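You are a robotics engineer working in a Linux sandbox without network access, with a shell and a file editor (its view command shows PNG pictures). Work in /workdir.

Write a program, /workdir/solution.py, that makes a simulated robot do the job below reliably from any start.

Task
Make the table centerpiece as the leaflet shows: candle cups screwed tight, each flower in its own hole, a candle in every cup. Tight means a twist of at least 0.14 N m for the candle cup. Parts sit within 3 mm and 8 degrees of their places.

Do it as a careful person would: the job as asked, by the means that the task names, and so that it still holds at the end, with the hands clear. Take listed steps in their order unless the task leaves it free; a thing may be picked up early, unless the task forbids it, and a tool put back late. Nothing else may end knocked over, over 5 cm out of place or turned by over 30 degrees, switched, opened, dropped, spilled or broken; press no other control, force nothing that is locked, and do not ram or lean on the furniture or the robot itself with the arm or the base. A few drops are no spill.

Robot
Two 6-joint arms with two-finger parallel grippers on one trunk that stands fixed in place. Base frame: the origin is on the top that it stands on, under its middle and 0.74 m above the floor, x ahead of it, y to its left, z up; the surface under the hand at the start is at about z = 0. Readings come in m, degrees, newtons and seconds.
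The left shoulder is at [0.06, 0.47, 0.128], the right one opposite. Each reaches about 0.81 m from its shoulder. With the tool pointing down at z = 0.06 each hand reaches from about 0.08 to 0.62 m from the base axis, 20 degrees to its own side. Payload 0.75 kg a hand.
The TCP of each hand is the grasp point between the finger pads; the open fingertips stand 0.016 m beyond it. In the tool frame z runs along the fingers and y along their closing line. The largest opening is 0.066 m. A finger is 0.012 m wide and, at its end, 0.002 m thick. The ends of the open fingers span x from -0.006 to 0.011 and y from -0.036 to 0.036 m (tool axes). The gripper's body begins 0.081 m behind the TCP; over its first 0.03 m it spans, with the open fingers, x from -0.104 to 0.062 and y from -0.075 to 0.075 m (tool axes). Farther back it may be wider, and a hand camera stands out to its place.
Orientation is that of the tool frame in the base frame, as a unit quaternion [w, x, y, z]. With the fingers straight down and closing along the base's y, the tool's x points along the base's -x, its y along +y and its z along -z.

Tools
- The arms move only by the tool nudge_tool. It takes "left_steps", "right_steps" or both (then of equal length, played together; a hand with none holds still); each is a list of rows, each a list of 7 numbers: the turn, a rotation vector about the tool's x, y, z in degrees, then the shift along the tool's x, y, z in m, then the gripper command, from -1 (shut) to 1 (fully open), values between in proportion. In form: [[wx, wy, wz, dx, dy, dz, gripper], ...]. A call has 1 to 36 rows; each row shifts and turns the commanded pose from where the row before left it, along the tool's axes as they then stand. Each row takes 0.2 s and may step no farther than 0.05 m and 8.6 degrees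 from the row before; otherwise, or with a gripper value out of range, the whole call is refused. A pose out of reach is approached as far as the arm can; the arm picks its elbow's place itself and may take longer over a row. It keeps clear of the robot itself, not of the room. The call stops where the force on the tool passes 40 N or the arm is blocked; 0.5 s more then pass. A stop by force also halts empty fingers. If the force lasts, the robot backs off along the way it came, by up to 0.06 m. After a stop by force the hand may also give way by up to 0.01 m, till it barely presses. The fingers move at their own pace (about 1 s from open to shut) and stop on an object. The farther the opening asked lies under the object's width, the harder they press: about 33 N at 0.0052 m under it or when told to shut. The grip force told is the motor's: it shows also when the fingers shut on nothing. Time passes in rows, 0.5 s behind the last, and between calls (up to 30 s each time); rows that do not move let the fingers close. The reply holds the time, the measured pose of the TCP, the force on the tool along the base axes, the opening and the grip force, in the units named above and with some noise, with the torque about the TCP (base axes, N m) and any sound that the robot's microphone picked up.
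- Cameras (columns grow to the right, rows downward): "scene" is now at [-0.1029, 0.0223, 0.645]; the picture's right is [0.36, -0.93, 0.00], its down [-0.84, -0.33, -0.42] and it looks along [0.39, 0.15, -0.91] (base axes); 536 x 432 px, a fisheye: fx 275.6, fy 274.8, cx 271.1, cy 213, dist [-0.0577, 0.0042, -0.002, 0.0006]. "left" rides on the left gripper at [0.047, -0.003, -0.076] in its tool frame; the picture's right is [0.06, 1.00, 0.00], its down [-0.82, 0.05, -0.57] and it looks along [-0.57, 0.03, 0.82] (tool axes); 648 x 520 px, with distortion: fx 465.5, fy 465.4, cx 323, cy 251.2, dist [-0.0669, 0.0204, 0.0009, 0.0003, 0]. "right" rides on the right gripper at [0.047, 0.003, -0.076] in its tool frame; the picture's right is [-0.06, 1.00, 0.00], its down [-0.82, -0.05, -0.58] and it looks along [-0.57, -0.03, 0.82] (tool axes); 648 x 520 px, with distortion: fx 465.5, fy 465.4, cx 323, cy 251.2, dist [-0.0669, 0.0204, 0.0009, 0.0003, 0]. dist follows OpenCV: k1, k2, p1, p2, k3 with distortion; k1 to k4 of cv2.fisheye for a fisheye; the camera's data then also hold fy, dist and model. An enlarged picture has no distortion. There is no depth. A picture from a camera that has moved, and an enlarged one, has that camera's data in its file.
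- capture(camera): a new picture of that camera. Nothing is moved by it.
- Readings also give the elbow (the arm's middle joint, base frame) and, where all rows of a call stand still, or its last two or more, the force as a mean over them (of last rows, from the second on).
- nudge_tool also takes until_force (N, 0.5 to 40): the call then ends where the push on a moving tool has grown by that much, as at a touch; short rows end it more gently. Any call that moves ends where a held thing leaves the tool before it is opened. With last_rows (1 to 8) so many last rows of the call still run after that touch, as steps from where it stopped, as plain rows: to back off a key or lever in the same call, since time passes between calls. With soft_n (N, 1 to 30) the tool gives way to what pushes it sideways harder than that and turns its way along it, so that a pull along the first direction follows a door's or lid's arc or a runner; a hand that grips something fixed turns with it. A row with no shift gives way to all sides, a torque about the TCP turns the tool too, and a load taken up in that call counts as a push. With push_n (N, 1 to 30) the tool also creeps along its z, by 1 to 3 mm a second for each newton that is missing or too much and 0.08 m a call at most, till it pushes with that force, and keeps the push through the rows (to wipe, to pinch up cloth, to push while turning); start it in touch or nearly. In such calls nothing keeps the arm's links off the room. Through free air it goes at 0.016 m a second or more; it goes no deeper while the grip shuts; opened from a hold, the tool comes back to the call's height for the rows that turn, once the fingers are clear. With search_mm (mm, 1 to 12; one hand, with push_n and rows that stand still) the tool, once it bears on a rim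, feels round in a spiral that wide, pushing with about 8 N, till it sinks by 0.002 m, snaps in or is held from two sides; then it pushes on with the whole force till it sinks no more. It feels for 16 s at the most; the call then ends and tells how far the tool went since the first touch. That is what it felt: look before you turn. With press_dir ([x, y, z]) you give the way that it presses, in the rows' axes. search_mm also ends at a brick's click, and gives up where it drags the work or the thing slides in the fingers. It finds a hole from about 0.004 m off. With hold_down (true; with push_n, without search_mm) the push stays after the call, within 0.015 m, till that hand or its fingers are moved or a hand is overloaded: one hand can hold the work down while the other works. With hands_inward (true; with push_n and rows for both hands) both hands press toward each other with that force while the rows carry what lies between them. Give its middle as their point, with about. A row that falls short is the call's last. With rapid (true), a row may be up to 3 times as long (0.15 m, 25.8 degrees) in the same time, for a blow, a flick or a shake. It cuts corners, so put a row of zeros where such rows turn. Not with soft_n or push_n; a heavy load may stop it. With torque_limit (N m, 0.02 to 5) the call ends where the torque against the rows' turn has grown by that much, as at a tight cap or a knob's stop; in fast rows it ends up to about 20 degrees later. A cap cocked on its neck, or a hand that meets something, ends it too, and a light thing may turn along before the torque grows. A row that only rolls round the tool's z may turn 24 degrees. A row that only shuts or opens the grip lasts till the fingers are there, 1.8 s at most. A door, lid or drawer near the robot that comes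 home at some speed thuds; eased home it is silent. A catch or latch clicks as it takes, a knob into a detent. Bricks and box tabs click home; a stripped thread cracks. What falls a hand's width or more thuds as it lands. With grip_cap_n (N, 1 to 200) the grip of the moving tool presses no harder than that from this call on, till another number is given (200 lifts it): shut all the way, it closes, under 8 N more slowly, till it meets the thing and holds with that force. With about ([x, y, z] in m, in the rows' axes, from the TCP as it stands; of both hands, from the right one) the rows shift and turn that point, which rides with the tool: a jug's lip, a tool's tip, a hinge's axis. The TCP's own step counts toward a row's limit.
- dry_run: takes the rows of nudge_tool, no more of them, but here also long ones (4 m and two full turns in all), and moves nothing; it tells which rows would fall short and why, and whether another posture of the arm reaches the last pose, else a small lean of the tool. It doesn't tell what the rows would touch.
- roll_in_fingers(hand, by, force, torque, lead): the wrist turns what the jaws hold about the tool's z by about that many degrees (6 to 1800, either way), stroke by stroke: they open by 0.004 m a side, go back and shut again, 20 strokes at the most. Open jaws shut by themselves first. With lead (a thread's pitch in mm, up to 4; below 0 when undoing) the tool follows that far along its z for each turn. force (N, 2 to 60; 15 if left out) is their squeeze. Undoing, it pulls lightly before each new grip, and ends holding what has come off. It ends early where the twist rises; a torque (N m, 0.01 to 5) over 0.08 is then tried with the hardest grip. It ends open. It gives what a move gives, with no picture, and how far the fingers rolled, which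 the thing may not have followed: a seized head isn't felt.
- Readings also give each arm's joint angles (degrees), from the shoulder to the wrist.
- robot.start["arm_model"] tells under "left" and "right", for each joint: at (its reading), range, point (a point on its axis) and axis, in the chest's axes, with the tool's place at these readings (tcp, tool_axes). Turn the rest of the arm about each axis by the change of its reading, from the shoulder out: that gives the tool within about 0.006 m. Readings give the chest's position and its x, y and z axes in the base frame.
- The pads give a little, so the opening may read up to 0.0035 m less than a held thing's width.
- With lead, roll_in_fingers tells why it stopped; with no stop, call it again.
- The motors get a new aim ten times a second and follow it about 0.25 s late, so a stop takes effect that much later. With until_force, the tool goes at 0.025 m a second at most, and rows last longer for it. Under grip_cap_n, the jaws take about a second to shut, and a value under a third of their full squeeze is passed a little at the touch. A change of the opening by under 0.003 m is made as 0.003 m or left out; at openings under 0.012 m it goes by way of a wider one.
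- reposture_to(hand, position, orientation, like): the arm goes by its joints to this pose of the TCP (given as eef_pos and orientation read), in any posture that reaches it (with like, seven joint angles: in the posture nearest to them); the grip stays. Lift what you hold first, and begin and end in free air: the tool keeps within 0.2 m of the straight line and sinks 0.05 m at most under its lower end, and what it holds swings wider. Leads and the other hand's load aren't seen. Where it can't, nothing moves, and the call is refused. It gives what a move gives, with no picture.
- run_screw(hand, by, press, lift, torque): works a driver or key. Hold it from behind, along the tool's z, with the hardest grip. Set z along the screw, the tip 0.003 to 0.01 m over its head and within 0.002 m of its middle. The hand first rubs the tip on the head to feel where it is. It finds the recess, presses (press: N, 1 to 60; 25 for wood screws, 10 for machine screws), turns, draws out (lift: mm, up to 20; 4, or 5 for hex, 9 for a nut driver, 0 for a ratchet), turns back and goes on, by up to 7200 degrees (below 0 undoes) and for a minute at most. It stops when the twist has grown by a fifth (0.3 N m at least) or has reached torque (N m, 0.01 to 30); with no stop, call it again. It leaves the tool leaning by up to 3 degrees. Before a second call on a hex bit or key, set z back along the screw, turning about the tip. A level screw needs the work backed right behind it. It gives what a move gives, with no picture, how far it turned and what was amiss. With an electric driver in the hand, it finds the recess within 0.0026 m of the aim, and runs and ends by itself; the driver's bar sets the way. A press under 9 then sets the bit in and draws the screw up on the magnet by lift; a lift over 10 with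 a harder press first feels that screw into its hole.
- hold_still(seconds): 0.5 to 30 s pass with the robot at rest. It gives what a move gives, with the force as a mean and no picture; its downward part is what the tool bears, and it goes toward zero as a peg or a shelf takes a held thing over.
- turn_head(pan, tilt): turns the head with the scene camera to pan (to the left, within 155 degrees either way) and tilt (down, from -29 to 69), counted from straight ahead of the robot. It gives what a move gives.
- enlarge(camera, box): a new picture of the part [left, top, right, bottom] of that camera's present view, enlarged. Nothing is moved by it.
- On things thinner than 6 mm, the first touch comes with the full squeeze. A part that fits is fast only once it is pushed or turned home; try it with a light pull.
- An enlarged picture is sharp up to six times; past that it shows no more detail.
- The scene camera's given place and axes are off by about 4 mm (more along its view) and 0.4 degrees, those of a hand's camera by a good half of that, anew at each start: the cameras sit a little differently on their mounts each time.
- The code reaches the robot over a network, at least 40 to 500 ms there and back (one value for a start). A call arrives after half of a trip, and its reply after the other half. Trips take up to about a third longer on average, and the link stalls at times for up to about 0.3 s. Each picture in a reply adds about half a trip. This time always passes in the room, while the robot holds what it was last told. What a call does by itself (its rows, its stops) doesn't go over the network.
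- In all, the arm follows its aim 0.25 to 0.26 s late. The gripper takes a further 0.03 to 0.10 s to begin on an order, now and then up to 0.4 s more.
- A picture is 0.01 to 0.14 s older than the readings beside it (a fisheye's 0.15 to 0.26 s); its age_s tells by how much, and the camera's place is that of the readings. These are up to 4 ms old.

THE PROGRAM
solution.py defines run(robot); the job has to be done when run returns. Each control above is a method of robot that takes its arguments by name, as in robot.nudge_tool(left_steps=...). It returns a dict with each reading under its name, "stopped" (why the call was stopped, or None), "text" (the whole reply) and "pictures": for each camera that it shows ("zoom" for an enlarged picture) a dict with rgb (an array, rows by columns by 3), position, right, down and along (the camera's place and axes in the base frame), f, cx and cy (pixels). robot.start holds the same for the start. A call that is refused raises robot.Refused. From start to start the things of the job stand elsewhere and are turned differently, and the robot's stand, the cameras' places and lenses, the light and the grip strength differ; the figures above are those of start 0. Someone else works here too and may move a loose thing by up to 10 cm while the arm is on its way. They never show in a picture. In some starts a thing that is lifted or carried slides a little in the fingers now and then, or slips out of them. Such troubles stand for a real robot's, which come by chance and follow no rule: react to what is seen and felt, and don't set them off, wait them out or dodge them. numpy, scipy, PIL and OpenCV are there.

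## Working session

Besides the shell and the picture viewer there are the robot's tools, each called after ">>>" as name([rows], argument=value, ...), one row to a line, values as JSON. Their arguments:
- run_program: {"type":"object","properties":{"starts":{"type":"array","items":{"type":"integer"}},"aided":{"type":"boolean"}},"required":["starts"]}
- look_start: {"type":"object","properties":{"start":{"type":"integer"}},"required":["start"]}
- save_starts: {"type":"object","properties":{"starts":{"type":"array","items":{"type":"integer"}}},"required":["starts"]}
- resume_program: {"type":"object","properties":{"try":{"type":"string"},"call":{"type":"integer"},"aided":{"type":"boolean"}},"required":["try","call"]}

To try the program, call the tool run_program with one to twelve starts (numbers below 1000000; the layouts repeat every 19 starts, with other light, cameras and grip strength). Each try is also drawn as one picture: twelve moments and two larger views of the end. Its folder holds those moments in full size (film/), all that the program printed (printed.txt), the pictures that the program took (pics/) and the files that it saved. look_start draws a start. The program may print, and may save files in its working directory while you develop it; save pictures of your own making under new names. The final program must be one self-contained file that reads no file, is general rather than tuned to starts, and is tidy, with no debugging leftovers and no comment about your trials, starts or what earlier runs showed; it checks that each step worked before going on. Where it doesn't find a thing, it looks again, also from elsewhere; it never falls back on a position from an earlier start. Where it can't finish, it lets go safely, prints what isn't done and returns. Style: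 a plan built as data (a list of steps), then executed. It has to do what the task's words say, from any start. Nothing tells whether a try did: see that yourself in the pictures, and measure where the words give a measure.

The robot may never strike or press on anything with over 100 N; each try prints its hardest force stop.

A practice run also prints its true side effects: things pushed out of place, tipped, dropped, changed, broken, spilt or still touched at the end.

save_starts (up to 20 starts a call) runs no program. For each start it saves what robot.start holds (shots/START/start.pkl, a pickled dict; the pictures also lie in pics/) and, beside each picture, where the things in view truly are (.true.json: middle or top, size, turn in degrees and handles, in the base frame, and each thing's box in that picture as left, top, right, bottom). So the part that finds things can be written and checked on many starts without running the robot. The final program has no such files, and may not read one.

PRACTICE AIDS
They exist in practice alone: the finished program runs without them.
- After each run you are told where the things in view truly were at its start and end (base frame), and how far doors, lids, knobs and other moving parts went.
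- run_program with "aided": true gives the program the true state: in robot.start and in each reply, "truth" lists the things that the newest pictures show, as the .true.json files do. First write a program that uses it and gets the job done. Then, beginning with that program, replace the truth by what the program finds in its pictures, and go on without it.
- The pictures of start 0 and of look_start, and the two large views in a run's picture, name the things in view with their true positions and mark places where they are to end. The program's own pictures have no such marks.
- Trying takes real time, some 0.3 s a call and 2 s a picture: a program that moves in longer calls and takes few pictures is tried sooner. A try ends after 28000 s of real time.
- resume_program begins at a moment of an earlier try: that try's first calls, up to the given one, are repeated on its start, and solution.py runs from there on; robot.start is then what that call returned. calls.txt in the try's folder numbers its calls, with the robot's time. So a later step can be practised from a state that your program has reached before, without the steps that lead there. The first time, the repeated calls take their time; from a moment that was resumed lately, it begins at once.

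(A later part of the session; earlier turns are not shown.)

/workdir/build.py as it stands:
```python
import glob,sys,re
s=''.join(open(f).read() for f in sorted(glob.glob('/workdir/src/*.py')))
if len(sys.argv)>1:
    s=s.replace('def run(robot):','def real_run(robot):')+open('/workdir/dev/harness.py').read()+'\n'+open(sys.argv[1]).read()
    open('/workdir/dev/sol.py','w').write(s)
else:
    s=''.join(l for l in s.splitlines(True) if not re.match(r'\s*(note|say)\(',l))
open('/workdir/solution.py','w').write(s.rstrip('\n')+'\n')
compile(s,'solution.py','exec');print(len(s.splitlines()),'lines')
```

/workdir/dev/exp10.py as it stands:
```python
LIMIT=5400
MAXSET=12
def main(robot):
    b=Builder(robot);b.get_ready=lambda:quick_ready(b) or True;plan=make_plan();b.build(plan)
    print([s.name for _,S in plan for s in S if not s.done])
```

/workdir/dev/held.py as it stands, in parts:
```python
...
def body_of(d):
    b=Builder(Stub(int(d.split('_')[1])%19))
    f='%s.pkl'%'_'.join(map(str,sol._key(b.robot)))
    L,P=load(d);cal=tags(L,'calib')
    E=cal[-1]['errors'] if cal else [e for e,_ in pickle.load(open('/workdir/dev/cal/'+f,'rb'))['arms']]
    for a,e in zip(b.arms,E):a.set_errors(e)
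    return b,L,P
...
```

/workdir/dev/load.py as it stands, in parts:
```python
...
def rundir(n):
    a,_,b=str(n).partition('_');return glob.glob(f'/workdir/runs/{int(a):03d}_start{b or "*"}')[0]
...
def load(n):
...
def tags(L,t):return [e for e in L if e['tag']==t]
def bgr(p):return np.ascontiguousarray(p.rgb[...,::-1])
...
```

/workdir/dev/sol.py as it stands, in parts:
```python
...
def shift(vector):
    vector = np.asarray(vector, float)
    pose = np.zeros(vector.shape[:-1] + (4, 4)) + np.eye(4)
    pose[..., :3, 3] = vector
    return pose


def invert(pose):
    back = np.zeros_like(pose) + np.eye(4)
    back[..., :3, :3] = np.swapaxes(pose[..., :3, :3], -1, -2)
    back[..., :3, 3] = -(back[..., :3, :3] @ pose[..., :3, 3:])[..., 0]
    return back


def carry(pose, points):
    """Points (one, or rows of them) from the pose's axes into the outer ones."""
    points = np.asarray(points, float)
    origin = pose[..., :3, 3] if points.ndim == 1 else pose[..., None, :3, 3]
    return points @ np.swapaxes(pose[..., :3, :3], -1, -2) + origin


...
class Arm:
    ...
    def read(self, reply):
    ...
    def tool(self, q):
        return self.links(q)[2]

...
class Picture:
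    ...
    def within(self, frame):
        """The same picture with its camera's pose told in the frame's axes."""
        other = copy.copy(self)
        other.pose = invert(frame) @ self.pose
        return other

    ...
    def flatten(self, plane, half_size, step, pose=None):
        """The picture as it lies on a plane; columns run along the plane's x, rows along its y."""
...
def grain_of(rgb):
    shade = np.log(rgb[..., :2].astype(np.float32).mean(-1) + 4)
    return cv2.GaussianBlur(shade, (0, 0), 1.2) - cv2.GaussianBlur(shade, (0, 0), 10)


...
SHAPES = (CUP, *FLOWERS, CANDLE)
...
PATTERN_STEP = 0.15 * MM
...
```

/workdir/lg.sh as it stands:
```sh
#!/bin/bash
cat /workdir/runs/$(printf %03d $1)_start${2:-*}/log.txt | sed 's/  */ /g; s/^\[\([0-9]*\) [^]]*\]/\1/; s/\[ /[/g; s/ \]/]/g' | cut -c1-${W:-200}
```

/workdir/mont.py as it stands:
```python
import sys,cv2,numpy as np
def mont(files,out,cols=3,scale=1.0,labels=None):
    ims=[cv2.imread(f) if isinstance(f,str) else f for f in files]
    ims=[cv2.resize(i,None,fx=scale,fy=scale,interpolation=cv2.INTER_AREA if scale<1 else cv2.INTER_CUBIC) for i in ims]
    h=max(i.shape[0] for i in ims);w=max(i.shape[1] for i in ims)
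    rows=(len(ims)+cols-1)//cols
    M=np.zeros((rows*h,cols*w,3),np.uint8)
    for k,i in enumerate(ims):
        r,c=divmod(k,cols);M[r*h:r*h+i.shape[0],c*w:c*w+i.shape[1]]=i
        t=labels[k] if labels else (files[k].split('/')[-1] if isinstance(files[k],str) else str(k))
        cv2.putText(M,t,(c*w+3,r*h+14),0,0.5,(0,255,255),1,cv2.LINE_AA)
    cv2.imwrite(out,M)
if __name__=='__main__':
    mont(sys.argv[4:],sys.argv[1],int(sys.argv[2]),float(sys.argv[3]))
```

```bash
cd /workdir && sed -n 230,310p src/50_seeing.py; cat dev/t39.py; cat dev/load.py
```

```text
# ---------------------------------------------------------------- finding the racks and the leaflet

TABLE_CENTRE, TABLE_HALF, TABLE_STEP = np.array([0.36, 0, 0]), np.array([0.42, 0.66]), 0.003
RACK_HEIGHT, LEAFLET_LEAN = 0.032, 26 * DEG
FLOWER_RACK, CANDLE_RACK = (0.088, 0.061), (0.083, 0.022)  # half of their length and width


def top_view(pictures, colour, height, room):
    """A colour's map as it lies at that height over the table; 0 where the planter hides it."""
    x, y = np.meshgrid(*[np.arange(-half, half + TABLE_STEP / 2, TABLE_STEP) for half in TABLE_HALF])
    points = TABLE_CENTRE + np.stack([x, y, 0 * x + height], -1)
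    view = sum(picture.sample(picture.colours[colour], picture.project(points)) for picture in pictures)
    view /= np.maximum(sum(picture.shows(points) for picture in pictures), 1)
    for level in (height, MOSS_HEIGHT):
        crossing = points + (pictures[0].origin - points) * (level - height) / (pictures[0].origin[2] - height)
        view[(np.abs(carry(invert(room.planter.pose), crossing)[..., :2]) < PLANTER_HALF + 0.004).all(-1)] = 0
    return view


def take_rectangle(view, half, angles):
    """The rectangle that the top view fills best: its pose and how well. It is wiped from the view."""
    size = int(length(np.array(view.shape)))
    inner = np.round(2 * half / TABLE_STEP).astype(int) // 2 * 2 + 1
    best = (-np.inf,)
    for angle in angles:
        warp = cv2.getRotationMatrix2D((view.shape[1] / 2, view.shape[0] / 2), angle, 1)
        warp[:, 2] += size / 2 - np.array(view.shape[::-1]) / 2
        turned = cv2.warpAffine(view, warp, (size, size))
        inside, wider = (cv2.boxFilter(turned, -1, tuple(sides.tolist()), normalize=False) for sides in (inner, inner + 6))
        _, score, _, spot = cv2.minMaxLoc((inside - 0.5 * (wider - inside)) / inner.prod())
        best = max(best, (score, angle, tuple(cv2.invertAffineTransform(warp) @ [*spot, 1])))
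    score, angle, spot = best
    cv2.fillConvexPoly(view, np.round(cv2.boxPoints((spot, tuple((inner + 2.0).tolist()), angle))).astype(np.int32), 0)
    return shift(TABLE_CENTRE + [*(np.array(spot) * TABLE_STEP - TABLE_HALF), 0]) @ turn(2, angle * DEG), score


def find_racks(pictures, room):
    """Boxes for the two flower racks and the candle rack."""
    wood = np.minimum(*[top_view(pictures, "wood", height, room) for height in (0, RACK_HEIGHT)])
    wood[(top_view(pictures, "wax", RACK_HEIGHT, room) > 0) & (wood < 0)] = -0.1
    racks = []
    for half in np.array([FLOWER_RACK, FLOWER_RACK, CANDLE_RACK]):
        pose, score = take_rectangle(wood, half, np.arange(0.0, 180, 2))
        if score > 0.25:
            racks.append((pose, np.append(half, RACK_HEIGHT)))
    return racks


def fit_rack(rack, pictures):
    """The rack's box as close-up pictures show it."""
    pose, half = rack
    block = SimpleNamespace(middle=UP * half / 2, pieces=[("wood", corners(UP * half / 2, half * [1, 1, 0.5]))])
    better, quality = fit_part(block, pose, pictures, (4 * MM, 4 * MM, 0.1 * MM), (0.001, 0.001, 0.1))
    return (better if quality > 0.4 else pose), half


def find_leaflet(pictures, room):
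    """A box for the leaflet, which leans back from its lower edge, or None. Its paper is a little yellower than the table."""
    yellow = top_view(pictures, "yellowness", 0, room)
    over = yellow - np.median(yellow)
    paper = np.clip((over - 0.06) / 0.03, -1, 1) * (yellow != 0) * (over < 0.35)
    x, y, angle = mesh(np.arange(0.44, 0.68, 0.005), np.arange(-0.3, 0.3, 0.008), np.arange(-20, 21, 2) * DEG)
    poses, eye, scores = shift(np.stack([x, y, 0 * x], 1)) @ turn(2, angle) @ turn(1, LEAFLET_LEAN), pictures[0].origin, 0
    for sign in (1, -1):
        side, bottom = 0.21 - 0.007 * sign, 0.005 * sign
        points = carry(poses, [(0, y, bottom) for y in np.linspace(-0.2, 0.2, 20)]
                       + [(0, y, z) for y in (side, -side) for z in np.linspace(0.01, 0.08, 8)])
        cells = (eye + (points - eye) * eye[2] / (eye[2] - points[..., 2:]) - TABLE_CENTRE)[..., :2] + TABLE_HALF
        columns, rows = np.moveaxis(np.clip(np.round(cells / TABLE_STEP), 0, np.array(paper.shape[::-1]) - 1).astype(int), -1, 0)
        scores = scores + sign * paper[rows, columns].mean(1) / 2
    half = np.array([0.15, 0.22, 0.22])
    return (poses[np.argmax(scores)] @ shift(half * [1, 0, 1]), half) if scores.max() > 0.3 else None
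from load import *
d=sys.argv[1];L,P=load(d);ims=[]
W=int(os.environ.get('W',420))
for rg in sys.argv[2:]:
    lo,hi=map(int,rg.split('-'));ks=[k for k in P if lo<=k<=hi];print(ks,[P[k].cam for k in ks])
    for k in ks:
        p=P[k];im=bgr(p).copy()
        for e in tags(L,'fit'):
            if k in e['pics']:draw(im,p,[Thing([s for s in SHAPES if s.name==e['shape']][0],e['pose'])])
        ims.append(cv2.resize(im,(W,int(W*.8)),interpolation=cv2.INTER_AREA))
mont(ims,'/workdir/v/a.png',4)
import pickle,glob,sys,os,numpy as np,cv2
sys.path.insert(0,'/workdir/dev');sys.path.insert(0,'/workdir')
from sol import *
from mont import mont
np.set_printoptions(suppress=True,precision=4,linewidth=200)
def rundir(n):
    a,_,b=str(n).partition('_');return glob.glob(f'/workdir/runs/{int(a):03d}_start{b or "*"}')[0]
DATA=['11_2']+['16_%d'%i for i in(1,3,6,7,8,11,13,16,18)]
class Stub:
    Refused=KeyError
    def __init__(s,i):s.start=pickle.load(open(f'/workdir/shots/{i}/start.pkl','rb'))
def load(n):
    d=rundir(n);L=pickle.load(open(d+'/log.pkl','rb'))
    F=sorted(glob.glob(d+'/pics/*_zoom.png'),key=lambda f:int(os.path.basename(f).split('_')[0]))
    E=[e for e in L if e['tag']=='pic'];P={}
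    F=F[len(F)-len(E):] if len(F)>len(E) else F
    for e,f in zip(E,F):
        P[e['n']]=(e,f)
    class Pics(dict):
        def __getitem__(s,k):
            e,f=dict.__getitem__(s,k)
            p=Picture(dict(rgb=cv2.imread(f)[...,::-1],f=e['f'],cx=e['c'][0],cy=e['c'][1]),e['pose']);p.truth=e['truth'];p.cam=e['cam'];p.n=k;p.e=e
            return p
    return L,Pics(P)
def tags(L,t):return [e for e in L if e['tag']==t]
def bgr(p):return np.ascontiguousarray(p.rgb[...,::-1])
def truth_shift(L):
    c=tags(L,'calib')[0];t=[t for t in tags(L,'truth')[0]['things'] if 'planter' in t['name']][0];y=t['yaw']*DEG
    return np.append(c['planter'][:2,3]-np.array(t['centre'][:2])-.002*np.array([-np.sin(y),np.cos(y)]),0)
PAL=dict(wax=(255,255,255),wood=(40,70,130),green=(0,255,0),amber=(0,200,255),pink=(120,100,255),purple=(255,60,160))
def classes(p):
    im=np.full(p.rgb.shape,90,np.uint8);im[p.colours['pink']==0]=0
    for k,c in PAL.items():im[p.colours[k]>0]=c
    return im

def room_of(d,L):
    b=Surveyor(Stub(int(d.split('_')[1])));r=b.room;r.unknown=[]
    r.planter=Planter.__new__(Planter);r.planter.pose=tags(L,'calib')[0]['planter'].copy()
    y=[t for t in tags(L,'truth')[0]['things'] if 'planter' in t['name']][0]['yaw']*DEG
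    if r.planter.pose[:2,0]@[np.cos(y),np.sin(y)]<0:r.planter.pose=r.planter.pose@turn(2,np.pi)
    return b,r
def draw(im,p,things,boxes=()):
    for t in things:
        for k,s,px,n in outline(t.shape,t.pose,p):
            for u in px:im[int(round(u[1])),int(round(u[0]))]=(255,255,0) if t.shape is CUP else (0,0,255) if t.shape is CANDLE else (0,255,255)
        u=p.project(t.middle)
        if p.shows(t.middle):cv2.putText(im,'%.2f'%t.quality,(int(u[0])+15,int(u[1])-15),0,.45,(255,255,255),1)
    for pose,half in boxes:
        c=corners(0,half);c=carry(pose,c);c[:,2]=np.maximum(c[:,2],0);u=p.project(c)
        for i in range(8):
            for j in(1,2,4):
                if i&j and abs(u[[i,i^j]]).max()<3000:cv2.line(im,tuple(u[i].astype(int).tolist()),tuple(u[i^j].astype(int).tolist()),(255,0,0),1)
    return im
def compare(T,t,sh):
    S=SH[t['name']];m=np.array(t['centre'])+sh;mid=lambda x:carry(x.pose,UP*t['size'][2]/2)
    c=min([x for x in T if x.shape.colour==S.colour],key=lambda x:length(mid(x)-m),default=None)
    if c is None or length(mid(c)-m)>.045:return None,None,None
    return c,(mid(c)-m)*1e3,np.arccos(c.pose[2,2])/DEG-t['tilt']
```

```bash
cd /workdir && for s in 2 5 7 13 14; do echo "--- $s"; W=190 ./lg.sh 33 $s | grep -B4 "did not go in" | grep -v "planter moved"; done
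```

```text
--- 2
1126 enter [-0.3 -0.] [-0.5 -0. 29.1] [-2.1 1.3 26.8] [-1.3 0.6 23.] [-1.2 0.5 23.] [-1.7 0.6 22.9] [-3.3 -4. 11.7]
1127 pattern 0.69 [1 6]
1140 enter [0.3 -0.2] [0. 1.4 27.7] [2.1 0.1 26.3] [-0.6 0.8 22.9] [-0.9 0.9 22.9] [-1.3 1.1 22.8] [-2.5 -4.8 10.7]
1141 pattern 0.67 [2 8]
1142 SETBACK the marigold did not go in
--- 5
1190 pattern 0.45 [0 0]
1203 enter [0. 0.] [-0.7 1.4 29.8] [0.4 0.6 25.6] [0. -0.8 21.2] [0.7 -1.2 20.1] [0.2 -0.6 13.3] [6.2 11.1 0.6]
1204 pattern 0.39 [-1 0]
1205 SETBACK the marigold did not go in
--
1215 pattern 0.46 [-1 0]
1223 enter [0. 0.] [0.5 -0.1 29.2] [0.9 -0.6 21.] [0.3 0.3 24.] [-0.9 -0.5 17.7] [-0.6 -0.5 17.3] [5.6 9.6 0.6]
1224 pattern 0.36 [-1 3]
1225 SETBACK the marigold did not go in
--- 7
958 enter [0. 0.] [-1.6 0.4 25.3] [0.3 -0.2 25.5] [1. 0.4 23.6] [1.1 0.7 23.6] [2. 2.9 23.5] [-3.3 -3.4 11.1]
959 pattern 0.59 [3 6]
968 enter [1.4 1.1] [1.2 1.3 28.9] [1.1 0.3 23.5] [2. 1.2 23.7] [2.6 2.4 23.4] [2.9 3.9 23.4] [-2.5 -3.8 11.3]
969 pattern 0.48 [5 11]
970 SETBACK the marigold did not go in
--- 13
--- 14
717 enter [0. 0.] [-0.5 1.4 27.1] [2.2 0.4 26.1] [1.1 -0.4 23.3] [1. -0.4 23.3] [2.5 0.4 23.2] [-4.5 2. 14.3]
718 pattern 0.95 [0 4]
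728 enter [-0.4 -0.] [-0.2 0.2 29.7] [0.1 -0.3 25.4] [-0.8 -0.8 22.9] [1. 0.2 22.9] [2.9 1.5 22.7] [-3.1 2.4 12.8]
729 pattern 0.66 [-1 20]
730 SETBACK the hydrangea did not go in
--
1073 enter [0. 0.] [0.2 -0.1 27.2] [-0.7 -0. 24.7] [-0.9 -0.1 21.5] [-0.3 0.6 21.5] [1. 1.5 21.8] [-1. 4.9 9.5]
1074 pattern 0.62 [0 7]
1081 enter [-0.5 0.1] [-0.7 0.2 29.5] [-0.6 0.3 25.2] [-0.7 0.7 23.9] [-0.5 0.5 21.1] [0.9 1.8 21.3] [-0.1 1.4 8.1]
1082 pattern 0.53 [0 14]
1083 SETBACK the marigold did not go in
--
1112 pattern 0.46 [1 1]
1119 enter [0. 0.] [0.3 0.1 26.6] [-0.9 -0.6 23.6] [0.3 0. 22.6] [0.8 1.4 21.5] [-0. 0.5 16.3] [0.4 0.5 2.3]
1120 pattern 0.39 [1 3]
1121 SETBACK the marigold did not go in
```

```bash
cd /workdir && W=200 ./lg.sh 33 2 | awk '$1>=1040 && $1<=1200' | cut -c1-170; echo; W=200 ./lg.sh 33 14 | awk '$1>=660 && $1<=790' | cut -c1-170
```

```text
1047 enter [0. 0.] [-0.1 -0.1 26.5] [-0.1 -0.1 26.5] [-0.8 -0.5 22.9] [-0.1 -0.3 19.3] [-0.9 -0.6 15.1] [3.7 -8.8 0.9]
1048 pattern 0.94 [1 -4]
1049 down [-1.9 -1. 1.1] [-1.68 4.86 4.5] 0.0387
1058 sits hole 4 2 q 0.96 [0.4 -0.3 -0.9] TRUTH d[-2.3 1.8 -0.9] tilt 0/0.1
1058 ===== put in marigold hole 9
1072 pick marigold [0.295 0.439 0.019] tilt 89 q 0.77 left 0.025 90 cost 1.45 open 0.029 TRUTH d[-3.7 2. -0.4] tilt 90/89.1
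1075 hover 0.84 0.77 [0.146 -0.112 -0.052]
1079 shut left marigold 0.025 90 w 0.0126 off [0.316 -0.648 -0.336]
1081 measure left 1 q 0.76 True moved [-0.4 0.6 -0.1] ang 90 w 0.0126 TRUTH d[-3.5 2.7 0.6] tilt 90/89.0
1086 measure left 2 q 0.76 True moved [-0.8 -0.2 1.4] ang 91 w 0.0126 TRUTH d[-3.8 1.1 -1.] tilt 27/26.2
1094 shut right marigold 0.054 20 w 0.036 off [0.746 0.025 -0.538]
1100 measure right 2 q 0.74 True moved [1.5 -0.7 -1.5] ang 23 w 0.036 TRUTH d[-4.2 -0.6 -1.] tilt 27/23.7
1103 planter moved 0.4
1104 pattern 0.73 [1 0]
1110 enter [0. 0.] [0.2 -0.6 27.2] [0.1 -0.7 24.3] [-0.6 -0.1 23.4] [-2.6 2.4 23.3] [-2.6 2.5 23.3] [-2. -1.6 11.5]
1111 pattern 0.58 [2 9]
1119 enter [0.2 1.6] [0.3 1.6 27.9] [0.3 1.4 26.1] [0.5 3. 23.2] [-0.9 3.7 23.2] [-1.7 4.6 23.3] [-3.7 -4.6 9.5]
1120 pattern 0.63 [1 8]
1126 enter [-0.3 -0.] [-0.5 -0. 29.1] [-2.1 1.3 26.8] [-1.3 0.6 23.] [-1.2 0.5 23.] [-1.7 0.6 22.9] [-3.3 -4. 11.7]
1127 pattern 0.69 [1 6]
1140 enter [0.3 -0.2] [0. 1.4 27.7] [2.1 0.1 26.3] [-0.6 0.8 22.9] [-0.9 0.9 22.9] [-1.3 1.1 22.8] [-2.5 -4.8 10.7]
1141 pattern 0.67 [2 8]
1142 SETBACK the marigold did not go in
1148 measure right 2 q 0.68 True moved [-4.2 0. 2.2] ang 20 w 0.036 TRUTH d[-3.2 3.2 -1.4] tilt 63/63.8
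1151 planter moved 0.3
1152 pattern 0.42 [2 2]
1165 enter [0. 0.] [0.3 -0.4 26.2] [0.3 -0.4 26.1] [-0.3 0.1 21.7] [-0.9 0.8 20.3] [-0.5 -0.4 14.9] [-0.6 -1.6 1.3]
1166 pattern 0.43 [2 2]
1167 down [0. -0.7 -1.8] [1.66 1.45 7.58] 0.036
1176 sits hole 9 2 q 0.94 [-1.1 0.2 -3.3] TRUTH d[-3.1 2.3 -3.3] tilt 0/0.6
1176 ===== put in marigold hole 7
1188 pick marigold [0.46 -0.105 0.018] tilt 91 q 0.73 right 0.025 90 cost 1.89 open 0.029 TRUTH d[-3.2 2. -0.5] tilt 90/90.6
1192 hover 0.87 0.73 [0.105 0.478 0.046]
1200 shut right marigold 0.025 90 w 0.0123 off [0.202 -0.104 -0.4]

665 sits hole 5 2 q 0.92 [0.2 0.2 -1.2] TRUTH d[10.2 -0.5 -1.2] tilt 0/0.2
665 ===== put in hydrangea hole 2
677 pick hydrangea [0.056 -0.247 0.019] tilt 90 q 0.91 right 0.025 -90 cost 1.25 open 0.029 TRUTH d[11. -2.3 -1.1] tilt 90/90.2
680 hover 0.95 0.91 [0.296 0.435 0.588]
683 shut right hydrangea 0.025 -90 w 0.0138 off [-0.371 0.204 0.091]
685 measure right 1 q 0.91 True moved [-0.3 0.4 -0.2] ang -90 w 0.0138 TRUTH d[10.8 -1.6 -0.8] tilt 90/90.1
690 measure right 2 q 0.9 True moved [2.1 -0.1 -0.8] ang -91 w 0.0132 TRUTH d[9.6 -0.2 -1.2] tilt 23/22.2
695 shut left hydrangea 0.058 20 w 0.039 off [0.575 0.178 -1.269]
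697 REFUSED reposture_to it found no way there; nothing moved
700 measure left 2 q 0.87 True moved [1. -0.3 -1.2] ang 20 w 0.039 TRUTH d[9.4 -0.7 -1.5] tilt 23/22.7
703 planter moved 0.8
704 pattern 0.95 [0 0]
717 enter [0. 0.] [-0.5 1.4 27.1] [2.2 0.4 26.1] [1.1 -0.4 23.3] [1. -0.4 23.3] [2.5 0.4 23.2] [-4.5 2. 14.3]
718 pattern 0.95 [0 4]
728 enter [-0.4 -0.] [-0.2 0.2 29.7] [0.1 -0.3 25.4] [-0.8 -0.8 22.9] [1. 0.2 22.9] [2.9 1.5 22.7] [-3.1 2.4 12.8]
729 pattern 0.66 [-1 20]
730 SETBACK the hydrangea did not go in
736 measure left 2 q 0.74 True moved [-0.6 -0.3 0.2] ang 20 w 0.0389 TRUTH d[9.7 -0.6 -1.9] tilt 69/68.7
739 planter moved 0.3
740 pattern 0.88 [0 0]
746 enter [0. 0.] [0.2 0.4 27.9] [-0.3 0.5 24.5] [-0.9 0.1 22.8] [-0.4 0.2 19.] [-0.1 0.6 15.] [-0.5 0.7 1.7]
747 pattern 0.87 [0 0]
748 down [0.3 0.9 -1.] [0.04 -0.63 2.19] 0.0389
757 sits hole 2 2 q 0.96 [-0.2 -0.2 -1.6] TRUTH d[9.7 -0.7 -1.6] tilt 0/0.3
757 ===== put in hydrangea hole 8
770 pick hydrangea [0.244 -0.19 0.019] tilt 90 q 0.92 right 0.058 -90 cost 2.72 open 0.056 TRUTH d[11.5 -0.2 -0.4] tilt 90/90.1
773 hover 0.96 0.92 [-0.122 0.202 -0.188]
779 shut right hydrangea 0.058 -90 w 0.038 off [-0.098 0.132 -0.501]
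781 measure right 1 q 0.91 True moved [-0. 0.5 0.1] ang -90 w 0.038 TRUTH d[11.1 -0.2 -1.] tilt 90/90.0
786 measure right 2 q 0.77 True moved [-0.4 0.8 0.5] ang -90 w 0.038 TRUTH d[9.5 0.7 -0.2] tilt 156/155.7
788 REFUSED reposture_to it found no way there; nothing moved
789 REFUSED reposture_to it found no way there; nothing moved
790 REFUSED reposture_to it found no way there; nothing moved
```

```bash
cd /workdir && cat > dev/t45.py <<'E'
from load import *
ims=[]
for a in sys.argv[1:]:
    d,ks=a.split(':');L,P=load(d)
    for k in map(int,ks.split(',')):
        p=P[k];im=bgr(p).copy();cv2.putText(im,a.split(':')[0]+' %d'%k,(5,20),0,.7,(255,255,255),2)
        ims.append(cv2.resize(im,(420,336),interpolation=cv2.INTER_AREA))
mont(ims,'/workdir/v/a.png',4)
E
cd dev && python3 t45.py 33_2:1104,1111,1127,1152 33_14:704,718,740,1074
```

```text
(no output)
```

View /workdir/v/a.png

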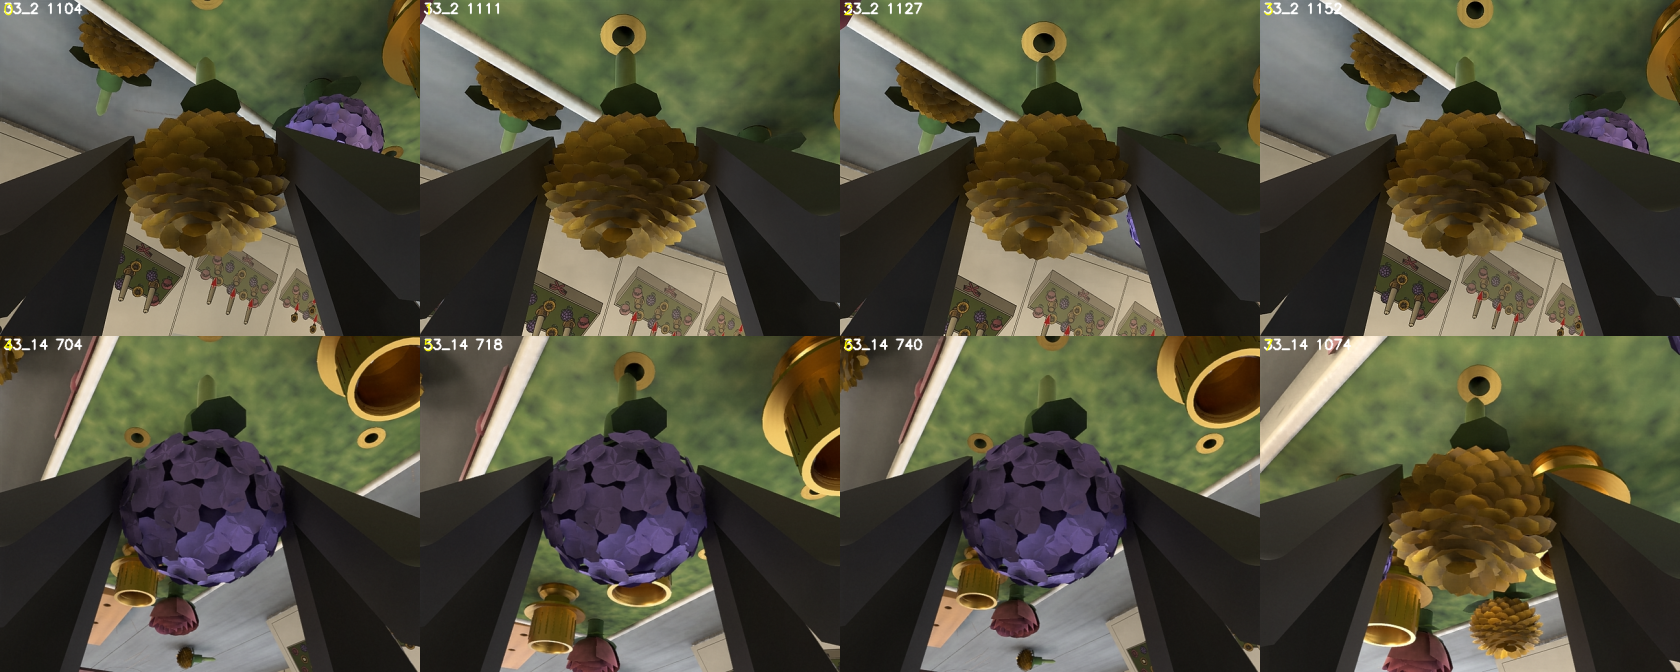

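```bash
cd /workdir && W=200 ./lg.sh 33 14 | awk '$1>=1040 && $1<=1112' | cut -c1-150; W=200 ./lg.sh 33 7 | awk '$1>=925 && $1<=985' | cut -c1-150; cd dev; python3 t39.py 33_2 1099-1100 1147-1148 >/dev/null; cp ../v/a.png ../v/b.png; python3 t39.py 33_14 1055-1062
```

```text
1040 pick marigold [0.563 -0.387 0.018] tilt 90 q 0.82 right 0.025 -90 cost 1.65 open 0.029 TRUTH d[13. 0.9 -1.4] tilt 90/89.7
1043 hover 0.84 0.82 [0.59 0.702 -0.571]
1047 shut right marigold 0.025 -90 w 0.0133 off [0.737 -0.672 0.414]
1049 measure right 1 q 0.75 True moved [0.1 0.4 0.1] ang -90 w 0.0133 TRUTH d[12.6 1.7 -2.1] tilt 90/89.9
1054 measure right 2 q 0.73 True moved [-0.3 -0.2 4.] ang -85 w 0.0133 TRUTH d[7.9 0.5 -2.6] tilt 20/15.1
1058 shut left marigold 0.054 20 w 0.0357 off [0.007 -0.624 0.941]
1060 REFUSED reposture_to it found no way there; nothing moved
1063 measure left 2 q 0.76 True moved [1.2 1.6 -1.7] ang 20 w 0.0357 TRUTH d[8.2 0.9 -3.5] tilt 20/14.4
1066 planter moved 0.3
1067 pattern 0.74 [0 0]
1073 enter [0. 0.] [0.2 -0.1 27.2] [-0.7 -0. 24.7] [-0.9 -0.1 21.5] [-0.3 0.6 21.5] [1. 1.5 21.8] [-1. 4.9 9.5]
1074 pattern 0.62 [0 7]
1081 enter [-0.5 0.1] [-0.7 0.2 29.5] [-0.6 0.3 25.2] [-0.7 0.7 23.9] [-0.5 0.5 21.1] [0.9 1.8 21.3] [-0.1 1.4 8.1]
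1082 pattern 0.53 [0 14]
1083 SETBACK the marigold did not go in
1089 measure left 2 q 0.8 True moved [-0.5 -0.8 -0.7] ang 20 w 0.0357 TRUTH d[10.1 -1.1 -0.3] tilt 92/91.6
1092 planter moved 0.5
1093 pattern 0.35 [1 1]
1098 measure left 2 q 0.73 True moved [-0.3 -0.1 0.2] ang 20 w 0.0357 TRUTH d[10.5 -1.6 -1.5] tilt 93/92.5
1102 planter moved 0.4
1103 pattern 0.21 [7 5]
1108 measure left 2 q 0.73 True moved [0.3 0. 0.2] ang 21 w 0.0354 TRUTH d[10. -1.4 -1.7] tilt 83/83.2
1111 planter moved 0.4
1112 pattern 0.46 [1 1]
927 measure left 2 q 0.7 True moved [-0.4 0.1 1.5] ang 90 w 0.0122 TRUTH d[-1.2 -0.5 -1.2] tilt 26/26.3
935 shut right marigold 0.054 20 w 0.0358 off [-0.598 -0.705 -0.269]
941 measure right 2 q 0.74 True moved [7.7 1.2 -1.1] ang 26 w 0.0358 TRUTH d[-1.8 -3.4 -1.4] tilt 26/22.8
944 planter moved 0.2
945 pattern 0.63 [1 0]
958 enter [0. 0.] [-1.6 0.4 25.3] [0.3 -0.2 25.5] [1. 0.4 23.6] [1.1 0.7 23.6] [2. 2.9 23.5] [-3.3 -3.4 11.1]
959 pattern 0.59 [3 6]
968 enter [1.4 1.1] [1.2 1.3 28.9] [1.1 0.3 23.5] [2. 1.2 23.7] [2.6 2.4 23.4] [2.9 3.9 23.4] [-2.5 -3.8 11.3]
969 pattern 0.48 [5 11]
970 SETBACK the marigold did not go in
976 measure right 2 q 0.73 True moved [-2.2 -0.3 2.2] ang 25 w 0.0355 TRUTH d[-0. 0.9 -1.] tilt 101/100.5
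979 planter moved 0.0
980 pattern 0.47 [0 0]
[1062] ['left']
```

```bash
cd /workdir/dev && W=560 python3 t39.py 33_14 1053-1054 1062-1063 >/dev/null; python3 - <<'E'
import cv2,subprocess,numpy as np,os
a=cv2.imread('/workdir/v/a.png')
os.system('W=560 python3 t39.py 33_7 940-941 975-976 >/dev/null')
b=cv2.imread('/workdir/v/a.png')
im=np.vstack([a,b]);cv2.imwrite('/workdir/v/a.png',cv2.resize(im,None,fx=.8,fy=.8,interpolation=cv2.INTER_AREA))
E
```

```text
(no output)
```

View /workdir/v/a.png

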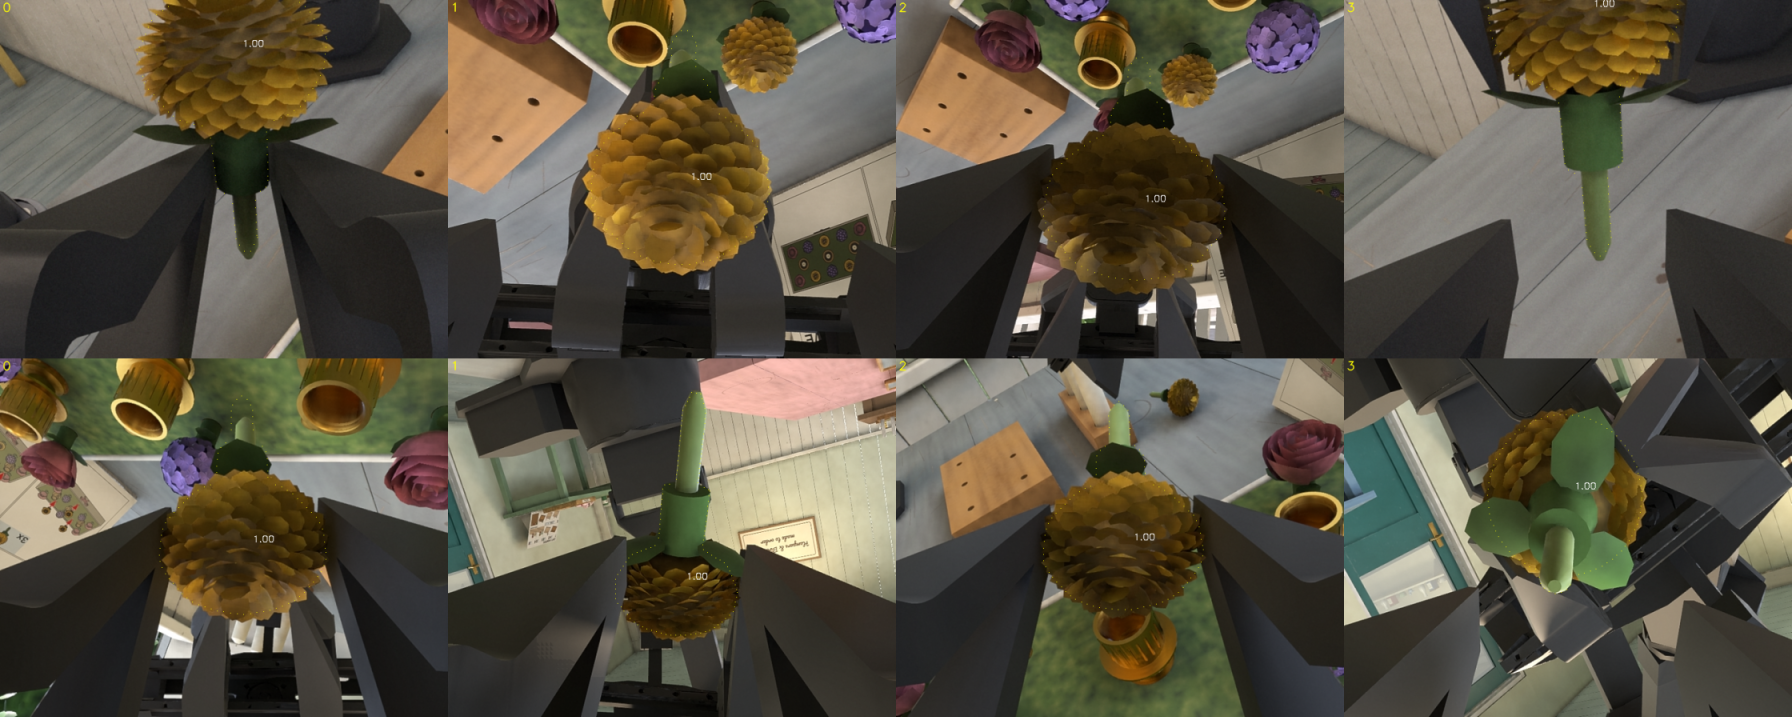

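```bash
cd /workdir && cat dev/held.py; grep -n "def grain_of" -A6 src/*.py
```

```text
from load import *
import sol
def body_of(d):
    b=Builder(Stub(int(d.split('_')[1])%19))
    f='%s.pkl'%'_'.join(map(str,sol._key(b.robot)))
    L,P=load(d);cal=tags(L,'calib')
    E=cal[-1]['errors'] if cal else [e for e,_ in pickle.load(open('/workdir/dev/cal/'+f,'rb'))['arms']]
    for a,e in zip(b.arms,E):a.set_errors(e)
    return b,L,P
def held_sets(d,name='candle'):
    b,L,P=body_of(d)
    for e in tags(L,'fit'):
        if e['shape']!=name or not e['pics']:continue
        p=P[e['pics'][0]]
        if p.cam=='scene':continue
        k=int(p.cam=='right');q,op=p.e['arms'][k];T=b.arms[k].tool(q);hold=invert(T)@e['pose']
        if length(invert(hold)[:2,3])<.025 and op<.045 and -.02<invert(hold)[2,3]<.14:
            S=[P[n] for n in e['pics']];yield e['pics'],T,hold,[p.within(T) for p in S]
src/40_planter.py:16:def grain_of(rgb):
src/40_planter.py-17-    shade = np.log(rgb[..., :2].astype(np.float32).mean(-1) + 4)
src/40_planter.py-18-    return cv2.GaussianBlur(shade, (0, 0), 1.2) - cv2.GaussianBlur(shade, (0, 0), 10)
src/40_planter.py-19-
src/40_planter.py-20-
src/40_planter.py-21-def map_points(pixels):
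src/40_planter.py-22-    flat = np.asarray(pixels, float) * MAP_STEP - MAP_HALF
```

```bash
cd /workdir && python3 build.py dev/exp10.py && cd dev && cat > t46.py <<'E'
from held import *
import re
def feats(pic,mid):
    plane=shift(mid-pic.origin)@pic.pose
    rgb=pic.flatten(plane,(0.014,0.014),PATTERN_STEP)
    g=grain_of(rgb)
    out={'old':g}
    for s,soft in((1.2,.01),(1.2,.004),(2,.004)):
        sh=cv2.GaussianBlur(np.log(rgb.astype(np.float32).mean(-1)+4),(0,0),s)
        z=(np.gradient(sh,axis=1)+1j*np.gradient(sh,axis=0));z=z*z/(abs(z)**2+soft**2)
        out['o%s_%s'%(s,soft)]=np.dstack([z.real,z.imag]).astype(np.float32)
    return out
R={}
for s in (2,4,5,7,13,14):
    d='33_%d'%s;b,L,P=body_of(d)
    fits=[e for e in tags(L,'fit') if e['shape'] in('rose','hydrangea','marigold') and e['pics']]
    ns=[int(m.group(1)) for m in re.finditer(r'^\[(\d+) [^]]*\] pattern',open(rundir(d)+'/log.txt').read(),re.M)]
    for n in ns:
        e=[e for e in fits if e['n']<n][-1];p=P[e['pics'][0]];k=int(p.cam=='right');arm=b.arms[k]
        T=arm.tool(p.e['arms'][k][0]);hold=invert(T)@e['pose'];S=[x for x in SHAPES if x.name==e['shape']][0];mid=carry(hold,S.middle)
        q=P[n];A=feats(p.within(T),mid);B=feats(q.within(arm.tool(q.e['arms'][k][0])),mid)
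        row=[]
        for key in A:
            m=cv2.matchTemplate(B[key],A[key][20:-20,20:-20],cv2.TM_CCOEFF_NORMED);_,best,_,spot=cv2.minMaxLoc(m)
            m2=m.copy();cv2.circle(m2,spot,7,-1,-1)
            row.append((best,m2.max(),spot[0]-20,spot[1]-20))
        R.setdefault(e['shape'],[]).append(row)
        if row[0][0]<.5 or row[1][0]<.35:print(d,n,e['shape'][:4],*['%.2f/%.2f %d,%d |'%r for r in row])
for k,v in R.items():
    v=np.array(v);print(k,len(v),'best p5/50',np.percentile(v[:,:,0],[5,50],0).round(2).tolist(),'second p50/95',np.percentile(v[:,:,1],[50,95],0).round(2).tolist())
E
python3 t46.py
```

```text
2149 lines
33_2 1111 mari 0.58/0.38 2,9 | 0.22/0.08 1,9 | 0.19/0.07 1,9 | 0.27/0.11 1,9 |
33_2 1120 mari 0.63/0.41 1,8 | 0.27/0.11 0,8 | 0.23/0.10 0,8 | 0.31/0.13 0,8 |
33_2 1127 mari 0.69/0.46 1,6 | 0.35/0.11 1,6 | 0.29/0.10 1,6 | 0.37/0.14 1,6 |
33_2 1141 mari 0.67/0.44 2,8 | 0.29/0.09 1,8 | 0.25/0.09 1,8 | 0.31/0.12 1,8 |
33_2 1152 mari 0.42/0.31 2,2 | 0.29/0.11 0,0 | 0.24/0.10 0,0 | 0.25/0.12 0,1 |
33_2 1166 mari 0.43/0.32 2,2 | 0.32/0.12 0,0 | 0.26/0.11 0,0 | 0.26/0.14 0,1 |
33_2 1301 mari 0.60/0.33 0,0 | 0.34/0.12 0,0 | 0.28/0.10 0,0 | 0.30/0.13 0,0 |
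33_4 774 mari 0.73/0.42 0,-1 | 0.32/0.12 0,-1 | 0.27/0.10 0,-1 | 0.32/0.12 0,-1 |
33_4 787 mari 0.75/0.43 0,-1 | 0.33/0.12 0,-1 | 0.28/0.11 0,-1 | 0.32/0.12 0,-1 |
33_4 842 mari 0.45/0.28 0,0 | 0.29/0.11 0,0 | 0.23/0.10 0,0 | 0.27/0.11 0,0 |
33_4 849 mari 0.46/0.28 0,0 | 0.29/0.11 0,0 | 0.23/0.09 0,0 | 0.27/0.11 0,0 |
33_5 893 mari 0.63/0.37 0,-1 | 0.29/0.10 0,0 | 0.25/0.09 0,0 | 0.31/0.15 0,-1 |
33_5 905 mari 0.66/0.38 0,-2 | 0.29/0.08 0,-1 | 0.25/0.07 0,-1 | 0.29/0.10 0,-1 |
33_5 912 mari 0.65/0.39 0,-1 | 0.28/0.10 0,0 | 0.25/0.09 0,0 | 0.29/0.12 0,-1 |
33_5 919 mari 0.64/0.43 -1,5 | 0.20/0.08 -1,5 | 0.18/0.07 -1,5 | 0.25/0.09 -1,5 |
33_5 1000 mari 0.56/0.36 0,0 | 0.31/0.08 0,0 | 0.25/0.07 0,0 | 0.32/0.11 0,0 |
33_5 1006 mari 0.54/0.35 0,0 | 0.28/0.10 0,0 | 0.23/0.08 0,0 | 0.30/0.12 0,0 |
33_5 1190 mari 0.45/0.28 0,0 | 0.22/0.08 0,0 | 0.17/0.07 0,0 | 0.21/0.10 0,0 |
33_5 1204 mari 0.39/0.24 -1,0 | 0.22/0.07 -1,0 | 0.18/0.07 0,1 | 0.22/0.08 -1,0 |
33_5 1215 mari 0.46/0.26 -1,0 | 0.20/0.07 0,0 | 0.15/0.06 0,0 | 0.19/0.07 0,0 |
33_5 1224 mari 0.36/0.23 -1,3 | 0.18/0.07 0,3 | 0.14/0.06 0,3 | 0.17/0.09 0,3 |
33_5 1407 mari 0.73/0.36 0,0 | 0.34/0.11 0,0 | 0.28/0.10 0,0 | 0.34/0.12 0,0 |
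33_5 1421 mari 0.71/0.36 0,2 | 0.29/0.09 0,2 | 0.24/0.08 0,2 | 0.29/0.10 0,2 |
33_7 945 mari 0.63/0.40 1,0 | 0.34/0.11 0,0 | 0.28/0.08 1,0 | 0.31/0.11 1,0 |
33_7 959 mari 0.59/0.39 3,6 | 0.31/0.11 2,7 | 0.26/0.10 2,6 | 0.32/0.13 2,6 |
33_7 969 mari 0.48/0.34 5,11 | 0.21/0.10 2,12 | 0.18/0.09 3,11 | 0.22/0.12 3,11 |
33_7 980 mari 0.47/0.33 0,0 | 0.30/0.10 0,0 | 0.24/0.09 0,0 | 0.27/0.10 0,0 |
33_7 994 mari 0.43/0.31 0,2 | 0.29/0.11 0,2 | 0.25/0.10 0,2 | 0.27/0.13 0,2 |
33_7 1047 mari 0.57/0.36 0,0 | 0.29/0.10 0,0 | 0.24/0.09 0,0 | 0.27/0.11 0,0 |
33_7 1061 mari 0.62/0.39 0,1 | 0.30/0.10 0,1 | 0.25/0.09 0,1 | 0.28/0.11 0,1 |
33_7 1113 mari 0.55/0.34 4,-2 | 0.21/0.09 3,-2 | 0.18/0.10 4,-2 | 0.24/0.15 5,-2 |
33_7 1125 mari 0.47/0.28 0,0 | 0.22/0.10 0,0 | 0.18/0.09 0,0 | 0.19/0.12 1,0 |
33_7 1134 mari 0.51/0.29 1,0 | 0.21/0.09 1,0 | 0.17/0.08 1,0 | 0.18/0.11 1,0 |
33_13 888 mari 0.52/0.27 0,-1 | 0.34/0.09 0,0 | 0.28/0.08 0,0 | 0.31/0.10 0,0 |
33_13 896 mari 0.51/0.27 0,-1 | 0.32/0.09 0,0 | 0.27/0.08 0,0 | 0.30/0.10 0,0 |
33_13 948 mari 0.63/0.37 0,0 | 0.34/0.10 0,0 | 0.25/0.09 0,0 | 0.26/0.08 0,0 |
33_13 955 mari 0.62/0.36 0,-1 | 0.32/0.12 0,-2 | 0.25/0.09 0,-2 | 0.26/0.10 0,-2 |
33_14 927 mari 0.40/0.24 -1,1 | 0.26/0.12 0,0 | 0.21/0.10 0,0 | 0.23/0.12 0,0 |
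33_14 936 mari 0.32/0.18 0,1 | 0.27/0.10 0,0 | 0.22/0.08 0,0 | 0.24/0.12 -1,0 |
33_14 945 mari 0.46/0.27 0,0 | 0.31/0.13 0,0 | 0.25/0.12 0,0 | 0.29/0.13 0,0 |
33_14 959 mari 0.45/0.25 0,1 | 0.32/0.13 0,1 | 0.28/0.12 0,1 | 0.31/0.15 0,1 |
33_14 1011 mari 0.53/0.33 1,-1 | 0.23/0.07 0,0 | 0.19/0.08 -1,0 | 0.24/0.11 0,0 |
33_14 1018 mari 0.56/0.36 1,-2 | 0.21/0.07 0,-1 | 0.18/0.06 0,-1 | 0.22/0.10 0,-2 |
33_14 1074 mari 0.62/0.40 0,7 | 0.33/0.14 0,7 | 0.29/0.12 0,6 | 0.34/0.14 0,7 |
33_14 1082 mari 0.53/0.34 0,14 | 0.23/0.13 0,13 | 0.20/0.12 0,13 | 0.26/0.14 0,13 |
33_14 1093 mari 0.35/0.23 1,1 | 0.27/0.10 0,0 | 0.22/0.08 0,0 | 0.24/0.10 0,0 |
33_14 1103 mari 0.21/0.20 7,5 | 0.21/0.08 -1,0 | 0.17/0.07 -1,0 | 0.16/0.07 -2,0 |
33_14 1112 mari 0.46/0.35 1,1 | 0.31/0.12 0,0 | 0.24/0.10 0,0 | 0.29/0.11 -1,1 |
33_14 1120 mari 0.39/0.31 1,3 | 0.30/0.13 0,2 | 0.24/0.10 0,2 | 0.27/0.12 0,2 |
33_14 1176 mari 0.48/0.30 0,0 | 0.26/0.08 0,0 | 0.22/0.07 0,0 | 0.23/0.09 0,0 |
33_14 1183 mari 0.50/0.30 0,0 | 0.26/0.08 0,0 | 0.22/0.07 0,0 | 0.25/0.08 0,0 |
rose 48 best p5/50 [[0.73, 0.38, 0.35, 0.41], [0.81, 0.46, 0.42, 0.49]] second p50/95 [[0.64, 0.33, 0.31, 0.37], [0.71, 0.43, 0.4, 0.49]]
hydrangea 40 best p5/50 [[0.83, 0.43, 0.32, 0.38], [0.94, 0.55, 0.43, 0.53]] second p50/95 [[0.38, 0.14, 0.11, 0.16], [0.49, 0.18, 0.16, 0.21]]
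marigold 62 best p5/50 [[0.36, 0.21, 0.17, 0.19], [0.57, 0.3, 0.25, 0.29]] second p50/95 [[0.35, 0.11, 0.09, 0.12], [0.44, 0.16, 0.14, 0.16]]
```

```bash
cd /workdir && f(){ W=200 ./lg.sh 33 $1 | awk -v a=$2 -v b=$3 '$1>=a && $1<=b' | cut -c1-150; echo; }; f 5 415 460; f 7 380 425; f 2 885 915; f 14 1119 1160; for s in 2 7 13; do W=120 ./lg.sh 33 $s | grep -A1 "NO MOSS"; done
```

```text
416 measure left 2 q 0.74 True moved [0.2 -0.1 -0.1] ang 70 w 0.0362 TRUTH d[-6.7 -2.7 -0.7] tilt 119/119.0
423 shut right rose 0.025 -140 w 0.014 off [0.384 -0.477 -0.249]
429 measure right 2 q 0.81 True moved [-0.2 2.2 0.5] ang -139 w 0.014 TRUTH d[-7.1 -1.8 -1.4] tilt 120/118.7
434 measure right 2 q 0.83 True moved [-9.2 1.9 18.1] ang -100 w 0.014 TRUTH d[-5.7 -2.1 -1.2] tilt 42/42.1
434 SETBACK the rose has shifted in the fingers
441 measure right 2 q 0.76 True moved [-0.4 1. 2.5] ang -97 w 0.014 TRUTH d[-7.4 -1.8 -1.5] tilt 41/38.5
447 shut left rose 0.058 20 w 0.0365 off [0.011 1.003 -0.437]
449 REFUSED reposture_to it found no way there; nothing moved
452 measure left 2 q 0.85 True moved [-1.1 1. -0.] ang 17 w 0.0365 TRUTH d[-6.6 -3.3 -0.6] tilt 40/39.2
455 planter moved 0.3
456 pattern 0.84 [0 0]

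382 hover 0.94 0.94 [-0.333 -0.896 0.72]
390 shut left rose 0.058 -110 w 0.0381 off [-0.734 -0.372 0.032]
392 measure left 1 q 0.88 False moved [-0.8 -1. 6.8] ang -104 w 0.0381 TRUTH d[-0.5 0.2 -0.8] tilt 64/65.0
397 measure left 2 q 0.7 True moved [0.2 -0.3 0.] ang -103 w 0.0381 TRUTH d[-0.7 1.3 -0.6] tilt 51/51.7
397 SETBACK the rose has shifted in the fingers
401 SETBACK the arm fell short of its aim
406 put down rose [0.151 0.122 0.02] tilt 71

892 pick hydrangea [0.17 -0.298 0.02] tilt 89 q 0.89 right 0.025 -90 cost 1.69 open 0.029 TRUTH d[-2. 1.9 -0.5] tilt 90/89.1
895 hover 0.0 0.89 [0. 0. 0.]
895 SETBACK the hydrangea has been moved
909 pick hydrangea [0.366 -0.49 0.02] tilt 89 q 0.93 right 0.025 -90 cost 1.93 open 0.029 TRUTH d[-1.5 1.8 -0.6] tilt 90/88.9
912 hover 0.93 0.93 [-0.228 -0.236 0.502]

1119 enter [0. 0.] [0.3 0.1 26.6] [-0.9 -0.6 23.6] [0.3 0. 22.6] [0.8 1.4 21.5] [-0. 0.5 16.3] [0.4 0.5 2.3]
1120 pattern 0.39 [1 3]
1121 SETBACK the marigold did not go in
1122 put down marigold [0.209 0.058 0.031] tilt 58
1144 pick marigold [0.242 0.072 0.018] tilt 90 q 0.82 right 0.025 115 cost 1.87 open 0.029 TRUTH d[9.3 -0.8 -0.7] tilt 90/90.3
1147 hover 0.83 0.82 [0.092 -0.777 -0.583]
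1153 shut right marigold 0.025 115 w 0.0128 off [-0.185 -0.519 -0.048]
1155 measure right 1 q 0.72 True moved [0. 1.7 0.1] ang 115 w 0.0128 TRUTH d[8.7 -1.2 -0.3] tilt 90/89.9
1160 measure right 2 q 0.67 True moved [-0.3 0. 0.6] ang 116 w 0.0128 TRUTH d[8.7 0.4 -1.6] tilt 79/78.9

972 NO MOSS
975 planter moved 0.0
1109 NO MOSS
1112 planter moved 0.0
--
1121 NO MOSS
1124 planter moved 0.0
884 NO MOSS
887 planter moved 0.4
--
944 NO MOSS
947 planter moved 0.0
--
1006 NO MOSS
1009 planter moved 0.1
```

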